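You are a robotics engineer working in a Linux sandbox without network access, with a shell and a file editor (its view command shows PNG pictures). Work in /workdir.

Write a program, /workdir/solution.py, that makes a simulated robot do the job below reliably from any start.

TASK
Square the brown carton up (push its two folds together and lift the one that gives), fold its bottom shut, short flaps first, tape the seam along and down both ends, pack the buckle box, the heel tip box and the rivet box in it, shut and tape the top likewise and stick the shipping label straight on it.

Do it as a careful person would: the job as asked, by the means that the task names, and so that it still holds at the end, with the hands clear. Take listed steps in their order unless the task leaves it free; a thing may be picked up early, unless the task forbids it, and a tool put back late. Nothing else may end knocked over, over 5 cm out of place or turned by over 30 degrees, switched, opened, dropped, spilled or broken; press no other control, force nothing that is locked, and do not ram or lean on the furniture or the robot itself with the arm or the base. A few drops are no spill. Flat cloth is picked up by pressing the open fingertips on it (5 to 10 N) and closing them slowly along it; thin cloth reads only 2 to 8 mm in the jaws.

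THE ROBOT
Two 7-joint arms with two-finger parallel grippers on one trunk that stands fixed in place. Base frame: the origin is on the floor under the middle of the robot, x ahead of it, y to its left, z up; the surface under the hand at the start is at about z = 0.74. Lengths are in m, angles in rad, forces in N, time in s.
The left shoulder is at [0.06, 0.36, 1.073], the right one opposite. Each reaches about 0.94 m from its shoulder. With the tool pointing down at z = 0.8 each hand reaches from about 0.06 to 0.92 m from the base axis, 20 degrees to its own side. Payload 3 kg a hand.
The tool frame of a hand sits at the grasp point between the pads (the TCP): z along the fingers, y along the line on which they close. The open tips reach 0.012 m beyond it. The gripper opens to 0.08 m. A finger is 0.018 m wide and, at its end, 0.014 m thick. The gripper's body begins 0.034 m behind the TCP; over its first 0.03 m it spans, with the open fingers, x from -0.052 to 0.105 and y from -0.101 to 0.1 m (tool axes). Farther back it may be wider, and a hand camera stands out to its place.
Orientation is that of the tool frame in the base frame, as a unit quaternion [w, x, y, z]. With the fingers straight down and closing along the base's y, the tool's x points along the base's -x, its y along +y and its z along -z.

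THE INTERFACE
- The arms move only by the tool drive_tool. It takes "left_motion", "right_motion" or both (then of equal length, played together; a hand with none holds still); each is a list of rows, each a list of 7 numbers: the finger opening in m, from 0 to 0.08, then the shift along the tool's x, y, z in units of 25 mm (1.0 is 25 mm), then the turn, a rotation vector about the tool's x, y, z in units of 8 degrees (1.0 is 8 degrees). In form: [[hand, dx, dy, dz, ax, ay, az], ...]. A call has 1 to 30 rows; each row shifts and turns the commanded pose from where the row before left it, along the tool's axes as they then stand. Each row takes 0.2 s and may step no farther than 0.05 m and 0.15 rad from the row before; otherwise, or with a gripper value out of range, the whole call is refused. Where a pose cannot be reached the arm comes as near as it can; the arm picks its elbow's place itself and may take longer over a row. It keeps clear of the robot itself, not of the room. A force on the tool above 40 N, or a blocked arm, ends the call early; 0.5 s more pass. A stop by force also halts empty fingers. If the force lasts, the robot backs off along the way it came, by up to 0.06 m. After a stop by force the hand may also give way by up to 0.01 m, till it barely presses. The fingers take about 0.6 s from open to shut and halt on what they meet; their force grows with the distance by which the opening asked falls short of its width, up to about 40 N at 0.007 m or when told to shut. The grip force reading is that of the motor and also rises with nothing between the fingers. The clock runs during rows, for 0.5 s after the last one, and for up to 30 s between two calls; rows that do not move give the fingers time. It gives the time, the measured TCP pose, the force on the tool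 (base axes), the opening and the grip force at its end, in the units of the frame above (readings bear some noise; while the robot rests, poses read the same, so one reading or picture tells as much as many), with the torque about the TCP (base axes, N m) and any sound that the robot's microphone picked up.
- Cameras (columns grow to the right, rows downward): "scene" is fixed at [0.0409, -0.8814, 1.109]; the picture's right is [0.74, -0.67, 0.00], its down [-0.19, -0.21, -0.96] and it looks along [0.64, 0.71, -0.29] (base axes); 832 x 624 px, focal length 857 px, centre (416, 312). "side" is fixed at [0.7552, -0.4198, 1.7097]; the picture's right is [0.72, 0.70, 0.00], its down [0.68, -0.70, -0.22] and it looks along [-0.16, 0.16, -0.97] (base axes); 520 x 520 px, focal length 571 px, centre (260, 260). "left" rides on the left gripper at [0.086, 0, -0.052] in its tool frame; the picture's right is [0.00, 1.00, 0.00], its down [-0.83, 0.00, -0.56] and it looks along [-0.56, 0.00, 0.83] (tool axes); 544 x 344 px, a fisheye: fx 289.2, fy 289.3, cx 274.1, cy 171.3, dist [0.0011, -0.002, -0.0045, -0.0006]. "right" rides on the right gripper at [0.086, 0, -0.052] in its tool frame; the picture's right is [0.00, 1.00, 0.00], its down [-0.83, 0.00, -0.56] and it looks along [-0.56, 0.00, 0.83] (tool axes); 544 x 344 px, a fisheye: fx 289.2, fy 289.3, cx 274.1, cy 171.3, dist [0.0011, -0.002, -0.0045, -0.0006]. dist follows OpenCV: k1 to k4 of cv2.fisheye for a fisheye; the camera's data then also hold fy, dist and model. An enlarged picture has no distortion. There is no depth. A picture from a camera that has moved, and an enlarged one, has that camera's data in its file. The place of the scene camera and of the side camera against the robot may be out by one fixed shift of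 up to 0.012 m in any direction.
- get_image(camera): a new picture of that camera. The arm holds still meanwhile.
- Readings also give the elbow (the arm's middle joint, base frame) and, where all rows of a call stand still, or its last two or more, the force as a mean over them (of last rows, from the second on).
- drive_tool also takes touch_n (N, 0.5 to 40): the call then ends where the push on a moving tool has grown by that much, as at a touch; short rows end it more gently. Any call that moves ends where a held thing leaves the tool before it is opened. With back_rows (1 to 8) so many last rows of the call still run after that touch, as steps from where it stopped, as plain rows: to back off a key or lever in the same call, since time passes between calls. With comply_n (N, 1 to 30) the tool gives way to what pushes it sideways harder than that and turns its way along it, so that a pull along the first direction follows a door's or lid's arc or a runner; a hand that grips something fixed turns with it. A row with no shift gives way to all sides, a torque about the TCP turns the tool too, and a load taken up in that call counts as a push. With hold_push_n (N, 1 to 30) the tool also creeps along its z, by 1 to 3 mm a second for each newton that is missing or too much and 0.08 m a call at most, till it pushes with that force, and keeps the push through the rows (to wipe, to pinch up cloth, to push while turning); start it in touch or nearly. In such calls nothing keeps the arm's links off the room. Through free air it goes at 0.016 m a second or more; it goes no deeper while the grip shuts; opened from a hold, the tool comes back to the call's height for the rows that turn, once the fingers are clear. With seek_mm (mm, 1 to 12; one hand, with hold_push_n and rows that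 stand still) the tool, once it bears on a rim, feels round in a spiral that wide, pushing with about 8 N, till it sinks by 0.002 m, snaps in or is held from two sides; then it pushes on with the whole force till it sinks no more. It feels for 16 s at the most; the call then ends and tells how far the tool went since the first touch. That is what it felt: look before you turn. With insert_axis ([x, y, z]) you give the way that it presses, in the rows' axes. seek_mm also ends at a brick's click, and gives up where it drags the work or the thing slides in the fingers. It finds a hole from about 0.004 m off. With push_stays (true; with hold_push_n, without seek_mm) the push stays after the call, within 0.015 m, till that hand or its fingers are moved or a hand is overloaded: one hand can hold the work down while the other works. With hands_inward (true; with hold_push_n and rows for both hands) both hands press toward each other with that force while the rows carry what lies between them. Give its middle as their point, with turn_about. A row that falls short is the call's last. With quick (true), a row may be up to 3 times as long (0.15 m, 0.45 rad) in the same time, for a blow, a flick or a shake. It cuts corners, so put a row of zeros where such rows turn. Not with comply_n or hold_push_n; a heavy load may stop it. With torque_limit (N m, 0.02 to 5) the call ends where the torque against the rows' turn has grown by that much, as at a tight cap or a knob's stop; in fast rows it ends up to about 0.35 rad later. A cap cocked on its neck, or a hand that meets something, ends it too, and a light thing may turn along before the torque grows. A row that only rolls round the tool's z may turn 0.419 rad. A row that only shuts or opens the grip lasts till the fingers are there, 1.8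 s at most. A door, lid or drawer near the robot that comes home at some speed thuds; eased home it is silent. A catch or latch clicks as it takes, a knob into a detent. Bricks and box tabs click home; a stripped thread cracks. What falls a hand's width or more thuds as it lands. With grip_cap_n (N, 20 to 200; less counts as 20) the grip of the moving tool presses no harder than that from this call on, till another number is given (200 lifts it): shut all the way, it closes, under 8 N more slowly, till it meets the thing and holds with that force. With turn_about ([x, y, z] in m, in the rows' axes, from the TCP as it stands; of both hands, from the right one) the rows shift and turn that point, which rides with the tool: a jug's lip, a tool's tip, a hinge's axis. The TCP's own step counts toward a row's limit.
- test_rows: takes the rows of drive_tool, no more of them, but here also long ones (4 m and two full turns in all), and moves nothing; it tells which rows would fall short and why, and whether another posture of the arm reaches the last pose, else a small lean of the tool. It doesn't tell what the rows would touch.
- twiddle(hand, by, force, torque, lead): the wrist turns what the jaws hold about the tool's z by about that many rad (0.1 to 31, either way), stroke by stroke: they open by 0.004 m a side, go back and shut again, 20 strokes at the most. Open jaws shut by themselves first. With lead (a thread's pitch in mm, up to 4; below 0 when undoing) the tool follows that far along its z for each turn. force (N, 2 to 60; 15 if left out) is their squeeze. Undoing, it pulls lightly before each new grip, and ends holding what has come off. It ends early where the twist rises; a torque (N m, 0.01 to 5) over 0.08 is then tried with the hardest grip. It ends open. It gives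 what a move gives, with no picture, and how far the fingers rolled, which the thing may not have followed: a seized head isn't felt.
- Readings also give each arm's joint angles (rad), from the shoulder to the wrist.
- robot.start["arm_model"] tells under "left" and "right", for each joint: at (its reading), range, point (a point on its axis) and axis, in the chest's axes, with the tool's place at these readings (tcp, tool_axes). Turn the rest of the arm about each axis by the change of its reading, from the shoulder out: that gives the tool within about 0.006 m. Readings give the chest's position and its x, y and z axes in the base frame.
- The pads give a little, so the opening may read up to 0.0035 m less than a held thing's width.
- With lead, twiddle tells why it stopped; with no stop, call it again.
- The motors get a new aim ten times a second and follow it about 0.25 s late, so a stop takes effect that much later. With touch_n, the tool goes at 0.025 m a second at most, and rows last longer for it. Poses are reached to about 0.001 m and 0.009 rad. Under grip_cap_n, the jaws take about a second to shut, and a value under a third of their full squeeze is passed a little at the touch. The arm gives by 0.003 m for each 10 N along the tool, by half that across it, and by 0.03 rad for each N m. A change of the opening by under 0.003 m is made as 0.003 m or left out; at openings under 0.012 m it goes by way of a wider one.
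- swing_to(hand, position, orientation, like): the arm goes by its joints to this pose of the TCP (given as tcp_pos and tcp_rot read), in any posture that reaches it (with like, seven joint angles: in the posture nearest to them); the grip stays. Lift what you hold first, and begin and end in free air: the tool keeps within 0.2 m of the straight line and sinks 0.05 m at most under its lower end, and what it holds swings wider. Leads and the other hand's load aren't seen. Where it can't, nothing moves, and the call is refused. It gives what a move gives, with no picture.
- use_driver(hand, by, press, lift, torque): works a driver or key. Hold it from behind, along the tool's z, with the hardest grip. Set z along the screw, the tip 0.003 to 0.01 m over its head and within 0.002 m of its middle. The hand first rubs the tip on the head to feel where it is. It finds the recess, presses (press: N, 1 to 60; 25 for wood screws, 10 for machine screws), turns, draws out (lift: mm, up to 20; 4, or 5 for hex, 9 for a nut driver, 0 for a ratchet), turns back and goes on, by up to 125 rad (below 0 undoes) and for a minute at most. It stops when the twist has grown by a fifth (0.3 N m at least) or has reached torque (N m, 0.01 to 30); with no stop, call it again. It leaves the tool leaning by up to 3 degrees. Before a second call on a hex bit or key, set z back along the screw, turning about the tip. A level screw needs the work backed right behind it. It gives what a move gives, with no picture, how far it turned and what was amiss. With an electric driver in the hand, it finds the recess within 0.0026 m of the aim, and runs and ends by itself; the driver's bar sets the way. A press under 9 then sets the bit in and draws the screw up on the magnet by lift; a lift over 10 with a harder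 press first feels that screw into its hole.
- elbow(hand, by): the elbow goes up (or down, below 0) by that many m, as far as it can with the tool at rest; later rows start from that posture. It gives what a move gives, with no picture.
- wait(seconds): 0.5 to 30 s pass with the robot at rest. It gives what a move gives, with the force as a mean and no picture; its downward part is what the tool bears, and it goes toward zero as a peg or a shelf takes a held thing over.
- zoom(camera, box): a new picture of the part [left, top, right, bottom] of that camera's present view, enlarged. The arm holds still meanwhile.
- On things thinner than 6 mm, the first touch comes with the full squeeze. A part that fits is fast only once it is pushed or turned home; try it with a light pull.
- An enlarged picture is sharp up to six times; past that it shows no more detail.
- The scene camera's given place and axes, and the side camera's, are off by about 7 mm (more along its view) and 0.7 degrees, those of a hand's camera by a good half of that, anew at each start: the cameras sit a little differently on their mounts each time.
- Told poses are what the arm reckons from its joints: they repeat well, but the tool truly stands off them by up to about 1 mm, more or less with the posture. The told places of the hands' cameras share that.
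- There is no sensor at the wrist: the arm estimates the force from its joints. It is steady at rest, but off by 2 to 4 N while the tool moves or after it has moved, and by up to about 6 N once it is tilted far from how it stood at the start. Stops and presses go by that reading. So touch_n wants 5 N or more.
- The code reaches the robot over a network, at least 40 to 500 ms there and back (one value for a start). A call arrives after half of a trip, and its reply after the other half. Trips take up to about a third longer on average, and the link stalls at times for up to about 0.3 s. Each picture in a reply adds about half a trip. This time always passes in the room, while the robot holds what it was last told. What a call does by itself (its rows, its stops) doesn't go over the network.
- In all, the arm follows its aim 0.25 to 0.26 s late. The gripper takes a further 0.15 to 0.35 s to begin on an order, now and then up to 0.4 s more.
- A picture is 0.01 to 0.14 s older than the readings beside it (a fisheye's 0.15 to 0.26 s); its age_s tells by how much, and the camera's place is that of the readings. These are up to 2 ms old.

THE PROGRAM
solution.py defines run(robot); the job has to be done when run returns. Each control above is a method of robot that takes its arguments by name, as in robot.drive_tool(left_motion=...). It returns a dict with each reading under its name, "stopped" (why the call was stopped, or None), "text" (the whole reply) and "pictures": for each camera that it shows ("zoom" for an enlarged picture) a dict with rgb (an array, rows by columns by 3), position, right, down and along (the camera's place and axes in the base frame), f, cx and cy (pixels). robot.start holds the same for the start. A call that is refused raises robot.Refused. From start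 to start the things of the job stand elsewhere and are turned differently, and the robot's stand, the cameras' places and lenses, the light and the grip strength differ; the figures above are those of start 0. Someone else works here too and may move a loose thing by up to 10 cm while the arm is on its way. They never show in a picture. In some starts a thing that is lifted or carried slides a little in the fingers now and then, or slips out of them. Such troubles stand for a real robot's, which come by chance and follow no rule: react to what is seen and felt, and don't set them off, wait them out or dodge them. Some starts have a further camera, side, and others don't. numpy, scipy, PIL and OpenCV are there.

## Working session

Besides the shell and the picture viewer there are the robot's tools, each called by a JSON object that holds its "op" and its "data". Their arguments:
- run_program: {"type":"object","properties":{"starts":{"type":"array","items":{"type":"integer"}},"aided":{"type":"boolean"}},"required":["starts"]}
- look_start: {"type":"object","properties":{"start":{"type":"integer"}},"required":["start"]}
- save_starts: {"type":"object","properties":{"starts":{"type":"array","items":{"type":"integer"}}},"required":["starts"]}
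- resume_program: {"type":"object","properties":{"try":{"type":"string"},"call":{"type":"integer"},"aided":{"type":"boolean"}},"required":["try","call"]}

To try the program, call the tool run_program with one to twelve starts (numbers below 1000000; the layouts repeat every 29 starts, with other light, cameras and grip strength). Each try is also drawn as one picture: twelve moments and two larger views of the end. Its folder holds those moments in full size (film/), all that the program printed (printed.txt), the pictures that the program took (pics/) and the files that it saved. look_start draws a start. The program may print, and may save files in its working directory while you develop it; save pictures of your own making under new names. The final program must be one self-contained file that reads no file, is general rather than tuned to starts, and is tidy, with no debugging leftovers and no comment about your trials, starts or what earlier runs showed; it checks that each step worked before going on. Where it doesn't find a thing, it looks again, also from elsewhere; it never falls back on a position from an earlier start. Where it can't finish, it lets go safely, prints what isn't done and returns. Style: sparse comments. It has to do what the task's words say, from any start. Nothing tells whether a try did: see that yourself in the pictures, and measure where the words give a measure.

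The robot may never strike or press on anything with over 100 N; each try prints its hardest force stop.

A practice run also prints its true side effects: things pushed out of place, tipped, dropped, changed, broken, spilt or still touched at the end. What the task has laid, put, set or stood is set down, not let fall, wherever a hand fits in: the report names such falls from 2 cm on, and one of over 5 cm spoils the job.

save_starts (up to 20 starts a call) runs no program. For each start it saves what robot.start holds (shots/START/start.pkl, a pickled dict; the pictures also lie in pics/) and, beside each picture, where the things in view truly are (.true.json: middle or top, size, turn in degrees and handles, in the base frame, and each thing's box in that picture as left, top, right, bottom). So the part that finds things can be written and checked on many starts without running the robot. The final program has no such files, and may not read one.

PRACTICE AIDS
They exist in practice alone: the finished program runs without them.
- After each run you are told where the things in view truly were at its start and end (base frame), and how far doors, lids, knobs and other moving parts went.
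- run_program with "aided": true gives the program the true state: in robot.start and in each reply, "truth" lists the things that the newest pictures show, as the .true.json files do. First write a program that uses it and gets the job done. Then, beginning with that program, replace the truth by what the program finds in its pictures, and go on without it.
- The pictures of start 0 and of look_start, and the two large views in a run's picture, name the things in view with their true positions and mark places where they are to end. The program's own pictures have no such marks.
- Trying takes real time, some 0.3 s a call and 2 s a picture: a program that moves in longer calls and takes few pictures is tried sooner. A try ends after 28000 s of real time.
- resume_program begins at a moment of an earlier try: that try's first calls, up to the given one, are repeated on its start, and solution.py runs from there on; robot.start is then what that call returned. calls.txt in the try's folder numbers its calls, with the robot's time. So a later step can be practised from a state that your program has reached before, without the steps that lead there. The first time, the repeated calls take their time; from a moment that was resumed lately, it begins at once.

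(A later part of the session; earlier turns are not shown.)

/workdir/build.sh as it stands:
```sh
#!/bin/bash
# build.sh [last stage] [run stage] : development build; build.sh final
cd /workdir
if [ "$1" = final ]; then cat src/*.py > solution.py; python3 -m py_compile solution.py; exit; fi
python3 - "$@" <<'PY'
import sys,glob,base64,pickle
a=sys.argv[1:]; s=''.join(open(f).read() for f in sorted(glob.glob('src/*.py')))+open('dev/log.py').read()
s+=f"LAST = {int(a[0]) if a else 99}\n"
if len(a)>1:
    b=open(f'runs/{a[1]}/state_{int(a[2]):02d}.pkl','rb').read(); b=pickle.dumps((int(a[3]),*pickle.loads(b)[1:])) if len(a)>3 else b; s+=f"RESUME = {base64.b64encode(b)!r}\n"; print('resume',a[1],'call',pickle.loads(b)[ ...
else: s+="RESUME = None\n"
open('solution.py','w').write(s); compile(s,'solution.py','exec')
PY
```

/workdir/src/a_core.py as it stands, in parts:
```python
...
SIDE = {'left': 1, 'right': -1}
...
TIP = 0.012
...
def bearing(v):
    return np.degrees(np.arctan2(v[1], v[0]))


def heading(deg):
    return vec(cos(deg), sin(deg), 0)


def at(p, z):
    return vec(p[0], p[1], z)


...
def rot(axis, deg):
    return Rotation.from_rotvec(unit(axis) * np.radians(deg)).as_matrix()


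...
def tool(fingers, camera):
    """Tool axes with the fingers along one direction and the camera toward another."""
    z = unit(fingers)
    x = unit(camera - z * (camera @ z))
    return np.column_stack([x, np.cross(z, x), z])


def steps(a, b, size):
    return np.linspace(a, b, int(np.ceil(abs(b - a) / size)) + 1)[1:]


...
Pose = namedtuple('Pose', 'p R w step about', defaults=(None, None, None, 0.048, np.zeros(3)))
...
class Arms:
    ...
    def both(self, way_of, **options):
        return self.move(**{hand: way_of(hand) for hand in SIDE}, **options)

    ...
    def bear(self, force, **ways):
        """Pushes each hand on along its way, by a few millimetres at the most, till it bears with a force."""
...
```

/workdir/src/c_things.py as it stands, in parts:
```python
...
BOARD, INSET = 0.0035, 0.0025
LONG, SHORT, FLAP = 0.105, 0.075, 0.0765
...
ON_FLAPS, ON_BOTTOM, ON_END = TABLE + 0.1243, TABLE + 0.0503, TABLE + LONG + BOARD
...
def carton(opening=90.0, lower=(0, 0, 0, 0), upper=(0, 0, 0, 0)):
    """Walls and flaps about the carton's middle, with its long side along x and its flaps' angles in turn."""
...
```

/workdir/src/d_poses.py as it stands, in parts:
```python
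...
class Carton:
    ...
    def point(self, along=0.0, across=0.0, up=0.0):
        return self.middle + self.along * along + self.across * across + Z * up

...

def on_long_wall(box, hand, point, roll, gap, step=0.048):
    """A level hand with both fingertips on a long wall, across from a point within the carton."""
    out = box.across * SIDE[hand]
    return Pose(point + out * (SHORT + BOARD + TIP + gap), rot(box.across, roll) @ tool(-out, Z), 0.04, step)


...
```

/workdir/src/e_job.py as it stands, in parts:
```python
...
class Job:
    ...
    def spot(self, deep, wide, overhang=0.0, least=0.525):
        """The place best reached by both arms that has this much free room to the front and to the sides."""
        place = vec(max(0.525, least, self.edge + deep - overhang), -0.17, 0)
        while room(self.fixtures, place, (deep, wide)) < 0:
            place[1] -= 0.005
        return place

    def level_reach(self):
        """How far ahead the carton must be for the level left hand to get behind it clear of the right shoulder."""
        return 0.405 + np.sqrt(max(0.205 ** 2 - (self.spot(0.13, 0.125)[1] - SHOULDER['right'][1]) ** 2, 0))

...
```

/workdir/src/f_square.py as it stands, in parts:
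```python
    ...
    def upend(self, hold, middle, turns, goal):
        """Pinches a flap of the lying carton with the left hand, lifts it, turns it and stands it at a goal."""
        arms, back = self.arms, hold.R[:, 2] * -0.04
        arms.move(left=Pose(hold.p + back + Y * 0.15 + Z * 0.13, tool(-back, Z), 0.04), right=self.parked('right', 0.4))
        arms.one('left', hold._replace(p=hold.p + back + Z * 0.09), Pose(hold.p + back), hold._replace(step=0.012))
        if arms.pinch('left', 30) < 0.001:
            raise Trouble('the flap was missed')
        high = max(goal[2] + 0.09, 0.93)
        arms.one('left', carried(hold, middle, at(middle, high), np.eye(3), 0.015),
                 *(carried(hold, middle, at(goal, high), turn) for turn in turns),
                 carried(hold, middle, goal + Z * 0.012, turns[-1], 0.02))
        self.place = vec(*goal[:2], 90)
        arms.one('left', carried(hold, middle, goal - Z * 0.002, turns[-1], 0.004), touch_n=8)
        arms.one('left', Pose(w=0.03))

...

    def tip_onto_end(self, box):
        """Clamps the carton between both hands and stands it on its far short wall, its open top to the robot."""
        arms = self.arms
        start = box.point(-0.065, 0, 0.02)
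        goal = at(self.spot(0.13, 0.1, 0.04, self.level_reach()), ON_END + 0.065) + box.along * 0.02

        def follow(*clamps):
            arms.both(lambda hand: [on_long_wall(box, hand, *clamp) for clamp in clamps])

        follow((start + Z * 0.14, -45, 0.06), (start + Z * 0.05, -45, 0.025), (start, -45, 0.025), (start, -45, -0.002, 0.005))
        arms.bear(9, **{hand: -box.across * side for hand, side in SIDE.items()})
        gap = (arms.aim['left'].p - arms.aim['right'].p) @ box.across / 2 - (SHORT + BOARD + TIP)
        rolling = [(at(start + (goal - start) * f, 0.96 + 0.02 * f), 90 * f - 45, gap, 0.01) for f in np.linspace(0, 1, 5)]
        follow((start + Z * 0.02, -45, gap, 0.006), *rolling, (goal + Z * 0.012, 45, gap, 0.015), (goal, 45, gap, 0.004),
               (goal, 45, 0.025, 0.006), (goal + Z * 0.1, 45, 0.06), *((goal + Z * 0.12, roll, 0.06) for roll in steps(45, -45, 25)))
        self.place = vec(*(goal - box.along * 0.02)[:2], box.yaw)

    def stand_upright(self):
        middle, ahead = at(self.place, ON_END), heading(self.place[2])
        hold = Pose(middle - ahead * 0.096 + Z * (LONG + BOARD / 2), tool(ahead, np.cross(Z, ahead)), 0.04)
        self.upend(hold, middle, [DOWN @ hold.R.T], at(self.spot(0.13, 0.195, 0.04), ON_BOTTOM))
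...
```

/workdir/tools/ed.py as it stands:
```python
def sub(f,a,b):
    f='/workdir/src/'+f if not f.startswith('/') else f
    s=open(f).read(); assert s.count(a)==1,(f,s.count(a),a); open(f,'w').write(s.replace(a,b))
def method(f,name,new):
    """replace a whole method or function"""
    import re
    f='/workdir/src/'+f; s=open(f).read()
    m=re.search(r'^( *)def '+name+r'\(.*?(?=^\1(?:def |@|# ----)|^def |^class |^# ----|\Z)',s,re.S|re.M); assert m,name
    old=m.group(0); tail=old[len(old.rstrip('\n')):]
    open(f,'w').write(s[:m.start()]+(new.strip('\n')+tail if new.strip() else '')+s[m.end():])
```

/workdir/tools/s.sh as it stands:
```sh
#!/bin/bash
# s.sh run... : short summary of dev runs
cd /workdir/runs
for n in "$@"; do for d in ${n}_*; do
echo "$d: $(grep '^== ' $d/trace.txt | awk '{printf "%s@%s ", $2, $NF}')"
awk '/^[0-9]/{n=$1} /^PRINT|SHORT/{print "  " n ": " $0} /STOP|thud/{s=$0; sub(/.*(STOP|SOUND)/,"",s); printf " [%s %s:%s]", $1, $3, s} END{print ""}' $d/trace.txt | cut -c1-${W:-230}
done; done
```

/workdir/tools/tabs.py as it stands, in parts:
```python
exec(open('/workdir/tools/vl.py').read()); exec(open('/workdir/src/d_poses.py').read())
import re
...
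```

```bash
cd /workdir && cat tools/ed.py && python3 - <<'E'
exec(open('tools/ed.py').read())
sub('src/d_poses.py','''def on_long_wall(box, hand, point, roll, gap, step=0.048):
    """A level hand with both fingertips on a long wall, across from a point within the carton."""
    out = box.across * SIDE[hand]
    return Pose(point + out * (SHORT + BOARD + TIP + gap), rot(box.across, roll) @ tool(-out, Z), 0.04, step)
''','''def on_long_wall(hand, point, yaw, roll, gap, step=0.048):
    """A level hand with both fingertips on a long wall, across from a point within the carton."""
    across = heading(yaw + 90)
    out = across * SIDE[hand]
    return Pose(point + out * (SHORT + BOARD + TIP + gap), rot(across, roll) @ tool(-out, Z), 0.04, step)
''')
method('src/f_square.py','tip_onto_end','''    def tip_onto_end(self, box):
        """Clamps the carton between both hands and stands it on its far short wall, its open top to the robot."""
        arms = self.arms
        place = self.spot(0.13, 0.1, 0.04, self.level_reach())
        start, goal = box.point(-0.065, 0, 0.02), at(place, ON_END + 0.065) + X * 0.02

        def follow(*clamps):
            arms.both(lambda hand: [on_long_wall(hand, *clamp) for clamp in clamps])

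        follow(*((start + Z * up, box.yaw, -45, gap, step) for up, gap, step in
                 ((0.14, 0.06, 0.048), (0.05, 0.025, 0.048), (0, 0.025, 0.048), (0, -0.002, 0.005))))
        arms.bear(9, **{hand: -box.across * side for hand, side in SIDE.items()})
        gap = (arms.aim['left'].p - arms.aim['right'].p) @ box.across / 2 - (SHORT + BOARD + TIP)
        follow((start + Z * 0.02, box.yaw, -45, gap, 0.006),
               *((at(start + (goal - start) * f, 0.96 + 0.02 * f), box.yaw * (1 - f), 90 * f - 45, gap, 0.01)
                 for f in np.linspace(0, 1, 5)),
               (goal + Z * 0.012, 0, 45, gap, 0.015), (goal, 0, 45, gap, 0.004), (goal, 0, 45, 0.025, 0.006),
               (goal + Z * 0.1, 0, 45, 0.06), *((goal + Z * 0.12, 0, roll, 0.06) for roll in steps(45, -45, 25)))
        self.place = place
''')
sub('src/f_square.py','''        arms, back = self.arms, hold.R[:, 2] * -0.04
''','''        hold = hold._replace(R=rot(Z, -np.clip(bearing(hold.R[:, 2]), 0, 10)) @ hold.R)
        arms, back = self.arms, hold.R[:, 2] * -0.04
''')
E
./build.sh 10 067_start5 5
```

```text
def sub(f,a,b):
    f='/workdir/src/'+f if not f.startswith('/') else f
    s=open(f).read(); assert s.count(a)==1,(f,s.count(a),a); open(f,'w').write(s.replace(a,b))
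def method(f,name,new):
    """replace a whole method or function"""
    import re
    f='/workdir/src/'+f; s=open(f).read()
    m=re.search(r'^( *)def '+name+r'\(.*?(?=^\1(?:def |@|# ----)|^def |^class |^# ----|\Z)',s,re.S|re.M); assert m,name
    old=m.group(0); tail=old[len(old.rstrip('\n')):]
    open(f,'w').write(s[:m.start()]+(new.strip('\n')+tail if new.strip() else '')+s[m.end():])
resume 067_start5 call 166Traceback (most recent call last):
  File "<stdin>", line 2, in <module>
  File "<string>", line 3, in sub
FileNotFoundError: [Errno 2] No such file or directory: '/workdir/src/src/d_poses.py'
```

```bash
cd /workdir && python3 - <<'E'
exec(open('tools/ed.py').read())
sub('d_poses.py','''def on_long_wall(box, hand, point, roll, gap, step=0.048):
    """A level hand with both fingertips on a long wall, across from a point within the carton."""
    out = box.across * SIDE[hand]
    return Pose(point + out * (SHORT + BOARD + TIP + gap), rot(box.across, roll) @ tool(-out, Z), 0.04, step)
''','''def on_long_wall(hand, point, yaw, roll, gap, step=0.048):
    """A level hand with both fingertips on a long wall, across from a point within the carton."""
    across = heading(yaw + 90)
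    out = across * SIDE[hand]
    return Pose(point + out * (SHORT + BOARD + TIP + gap), rot(across, roll) @ tool(-out, Z), 0.04, step)
''')
method('f_square.py','tip_onto_end','''    def tip_onto_end(self, box):
        """Clamps the carton between both hands and stands it on its far short wall, its open top to the robot."""
        arms = self.arms
        place = self.spot(0.13, 0.1, 0.04, self.level_reach())
        start, goal = box.point(-0.065, 0, 0.02), at(place, ON_END + 0.065) + X * 0.02

        def follow(*clamps):
            arms.both(lambda hand: [on_long_wall(hand, *clamp) for clamp in clamps])

        follow(*((start + Z * up, box.yaw, -45, gap, step) for up, gap, step in
                 ((0.14, 0.06, 0.048), (0.05, 0.025, 0.048), (0, 0.025, 0.048), (0, -0.002, 0.005))))
        arms.bear(9, **{hand: -box.across * side for hand, side in SIDE.items()})
        gap = (arms.aim['left'].p - arms.aim['right'].p) @ box.across / 2 - (SHORT + BOARD + TIP)
        follow((start + Z * 0.02, box.yaw, -45, gap, 0.006),
               *((at(start + (goal - start) * f, 0.96 + 0.02 * f), box.yaw * (1 - f), 90 * f - 45, gap, 0.01)
                 for f in np.linspace(0, 1, 5)),
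               (goal + Z * 0.012, 0, 45, gap, 0.015), (goal, 0, 45, gap, 0.004), (goal, 0, 45, 0.025, 0.006),
               (goal + Z * 0.1, 0, 45, 0.06), *((goal + Z * 0.12, 0, roll, 0.06) for roll in steps(45, -45, 25)))
        self.place = place
''')
sub('f_square.py','''        arms, back = self.arms, hold.R[:, 2] * -0.04
''','''        hold = hold._replace(R=rot(Z, -np.clip(bearing(hold.R[:, 2]), 0, 10)) @ hold.R)
        arms, back = self.arms, hold.R[:, 2] * -0.04
''')
E
./build.sh 10 067_start5 5
```

```text
resume 067_start5 call 166
```

{"op": "resume_program", "data": {"try": "067_start5", "call": 166, "aided": true}}

```text
start 5: the program ran to its end; ended at 856 s after 220 calls; force stops 0; side effects: none; picture: runs/068_start5/film.png
truly, at the start (base frame, m): brown carton middle [0.56, -0.158, 0.742], turned -97.0 degrees; buckle box middle [0.579, 0.123, 0.766], turned -172.0 degrees; brown carton inside top [0.518, -0.153, 0.818], turned -97.0 degrees; heel tip box middle [0.567, 0.21, 0.767], turned -172.0 degrees; rivet box middle [0.556, 0.294, 0.764], turned -172.0 degrees; shipping label middle [0.728, 0.115, 0.815], turned -101.0 degrees; brown carton back top flap middle [0.627, -0.317, 0.751], turned to 0.0 degrees (shut 90.0, open 0.0); brown carton back wall middle [0.542, -0.306, 0.751], turned to 178.0 degrees (shut 90.0, open 0.0); brown carton front top flap middle [0.646, -0.168, 0.742], turned to 0.0 degrees (shut 90.0, open 0.0); brown carton left top flap middle [0.646, -0.138, 0.748], turned to 0.0 degrees (shut 90.0, open 0.0); brown carton left wall middle [0.564, -0.128, 0.748], turned to 2.0 degrees (shut 90.0, open 0.0); brown carton back bottom flap middle [0.456, -0.296, 0.751], turned to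 0.0 degrees (shut 90.0, open 0.0); order board middle [0.577, 0.209, 0.744], turned 98.0 degrees; brown carton front bottom flap middle [0.474, -0.147, 0.742], turned to 0.0 degrees (shut 90.0, open 0.0); brown carton left bottom flap middle [0.482, -0.118, 0.748], turned to 0.0 degrees (shut 90.0, open 0.0); label feeder middle [0.765, 0.108, 0.777], turned -101.0 degrees
truly, at the end (base frame, m): brown carton middle [0.597, -0.244, 0.79], turned -167.0 degrees; buckle box middle [0.58, -0.168, 0.761], turned 104.0 degrees; brown carton inside top [0.58, -0.169, 0.748], turned -167.0 degrees; heel tip box middle [0.632, -0.156, 0.766], turned 103.0 degrees; rivet box middle [0.526, -0.182, 0.763], turned 103.0 degrees; shipping label middle [0.573, -0.132, 0.84], turned -76.0 degrees; brown carton back top flap middle [0.571, -0.132, 0.838], turned to 90.3 degrees (shut 90.0, open 0.0); red tape gun middle [0.598, -0.507, 0.769], turned 11.0 degrees; brown carton right top flap middle [0.513, -0.185, 0.834], turned to 90.0 degrees (shut 90.0, open 0.0); brown carton back wall middle [0.562, -0.094, 0.79], turned to 90.4 degrees (shut 90.0, open 0.0); brown carton left top flap middle [0.647, -0.154, 0.834], turned to 90.0 degrees (shut 90.0, open 0.0); brown carton front top flap middle [0.589, -0.207, 0.838], turned to 90.2 degrees (shut 90.0, open 0.0); brown carton right wall middle [0.476, -0.193, 0.79], turned to 89.6 degrees (shut 90.0, open 0.0); brown carton left wall middle [0.684, -0.145, 0.79], turned to 89.6 degrees (shut 90.0, open 0.0); brown carton back bottom flap middle [0.571, -0.132, 0.742], turned to 90.0 degrees (shut 90.0, open 0.0); brown carton right bottom flap middle [0.513, -0.185, 0.745], turned to 89.7 degrees (shut 90.0, open 0.0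)
truly, parts that move: brown carton back top flap turns from 90 (shut) to 0 (open) degrees: 0 at the start, 0 to 90.3 on the way, 90.3 at the end; brown carton back wall turns from 90 (shut) to 0 (open) degrees: 178 at the start, 90.3 to 178 on the way, 90.4 at the end; brown carton front top flap turns from 90 (shut) to 0 (open) degrees: 0 at the start, -0.4 to 90.3 on the way, 90.2 at the end; brown carton left top flap turns from 90 (shut) to 0 (open) degrees: 0 at the start, -3.5 to 110.4 on the way, 90 at the end; brown carton left wall turns from 90 (shut) to 0 (open) degrees: 2 at the start, 2 to 89.7 on the way, 89.6 at the end; brown carton back bottom flap turns from 90 (shut) to 0 (open) degrees: 0 at the start, 0 to 90.3 on the way, 90 at the end; brown carton front bottom flap turns from 90 (shut) to 0 (open) degrees: 0 at the start, -0.6 to 90.2 on the way, 90 at the end; brown carton left bottom flap turns from 90 (shut) to 0 (open) degrees: 0 at the start, 0 to 109.5 on the way, 89.7 at the end
```

```bash
cd /workdir && tools/s.sh 068 && grep -n "is_taped\|filled\|posture ->" runs/068_start5/trace.txt | head -20
```

```text
068_start5: 5@166 6@188 7@260 8@300 9@360 10@384 end@386 
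 [209 put_in:1430: heard: thud] [231 put_in:1430: heard: thud] [253 put_in:1430: heard: thud]
13:   posture -> on_end
26:   posture -> upright
30:192 444s filled:1436 drive L(0.470 0.160 1.081) F(0 -2 2) w80.1 C(0.604 -0.169 0.790) y-90 t90 w90 B:,90,90,90 T:-0,0,0,1
31:193 447s filled:1437 drive R(0.551 -0.168 1.002) F(-0 -1 -2) w80.1 C(0.604 -0.169 0.790) y-90 t90 w90 B:90,90,90, T:-0,0,0,1
32:   filled -> 0.00026341574266552925
51:214 482s filled:1436 drive L(0.470 0.160 1.082) F(-1 -2 1) w80.1 C(0.605 -0.169 0.790) y-90 t90 w90 B:,90,90,90 T:-0,0,0,1
52:215 485s filled:1437 drive R(0.553 -0.168 1.002) F(1 1 -1) w80.1 C(0.605 -0.169 0.790) y-90 t90 w90 B:90,90,90, T:-0,0,0,1
53:   filled -> 0.15737785398960114
72:236 519s filled:1436 drive L(0.470 0.160 1.081) F(-1 -1 2) w80.1 C(0.605 -0.169 0.790) y-90 t90 w90 B:,90,90,90 T:-1,0,0,1
73:237 523s filled:1437 drive R(0.552 -0.167 1.002) F(2 1 0) w80.1 C(0.605 -0.169 0.790) y-90 t90 w90 B:90,90,90, T:-1,0,0,1
74:   filled -> 0.32896554470062256
93:258 558s filled:1436 drive L(0.470 0.161 1.081) F(1 -1 1) w80.1 C(0.605 -0.169 0.790) y-90 t90 w90 B:,90,90,90 T:-1,-2,0,1
94:259 561s filled:1437 drive R(0.552 -0.167 1.002) F(1 -1 0) w80.1 C(0.605 -0.169 0.790) y-90 t90 w90 B:90,90,90, T:-1,-2,0,1
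95:   filled -> 0.40606889128685
189:358 798s is_taped:1365 drive L(0.382 -0.098 1.054) F(0 1 2) w79.6 R(0.788 -0.253 1.070) F(1 1 -0) w80.1 C(0.599 -0.244 0.790) y-167 t90 w90 B:90,90,, T:90,90,90,90
190:   is_taped -> True
```

View /workdir/runs/068_start5/film.png

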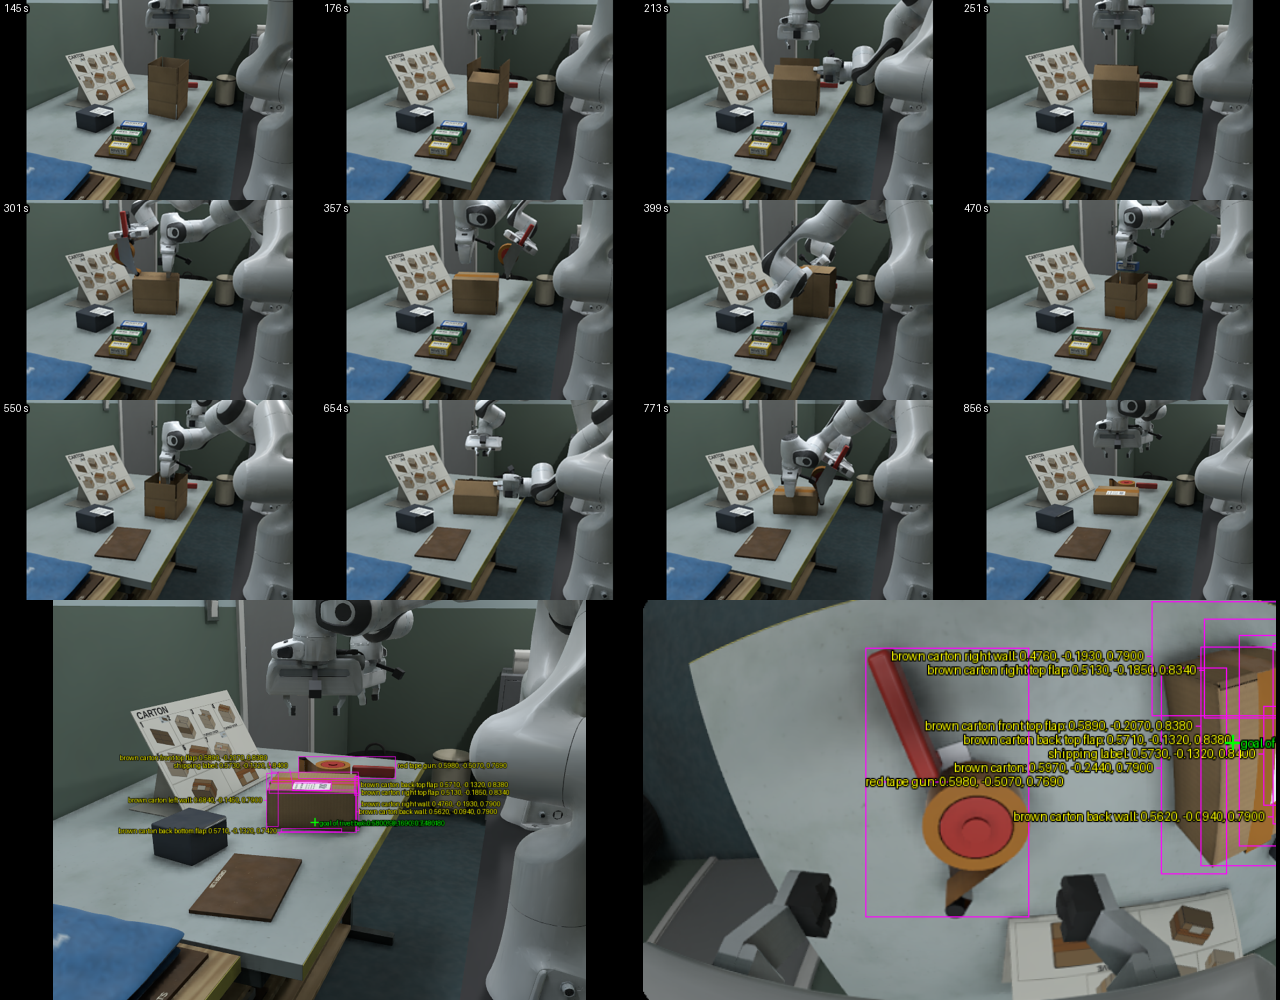

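```bash
cd /workdir && ./build.sh 10 && nproc
```

```text
2
```

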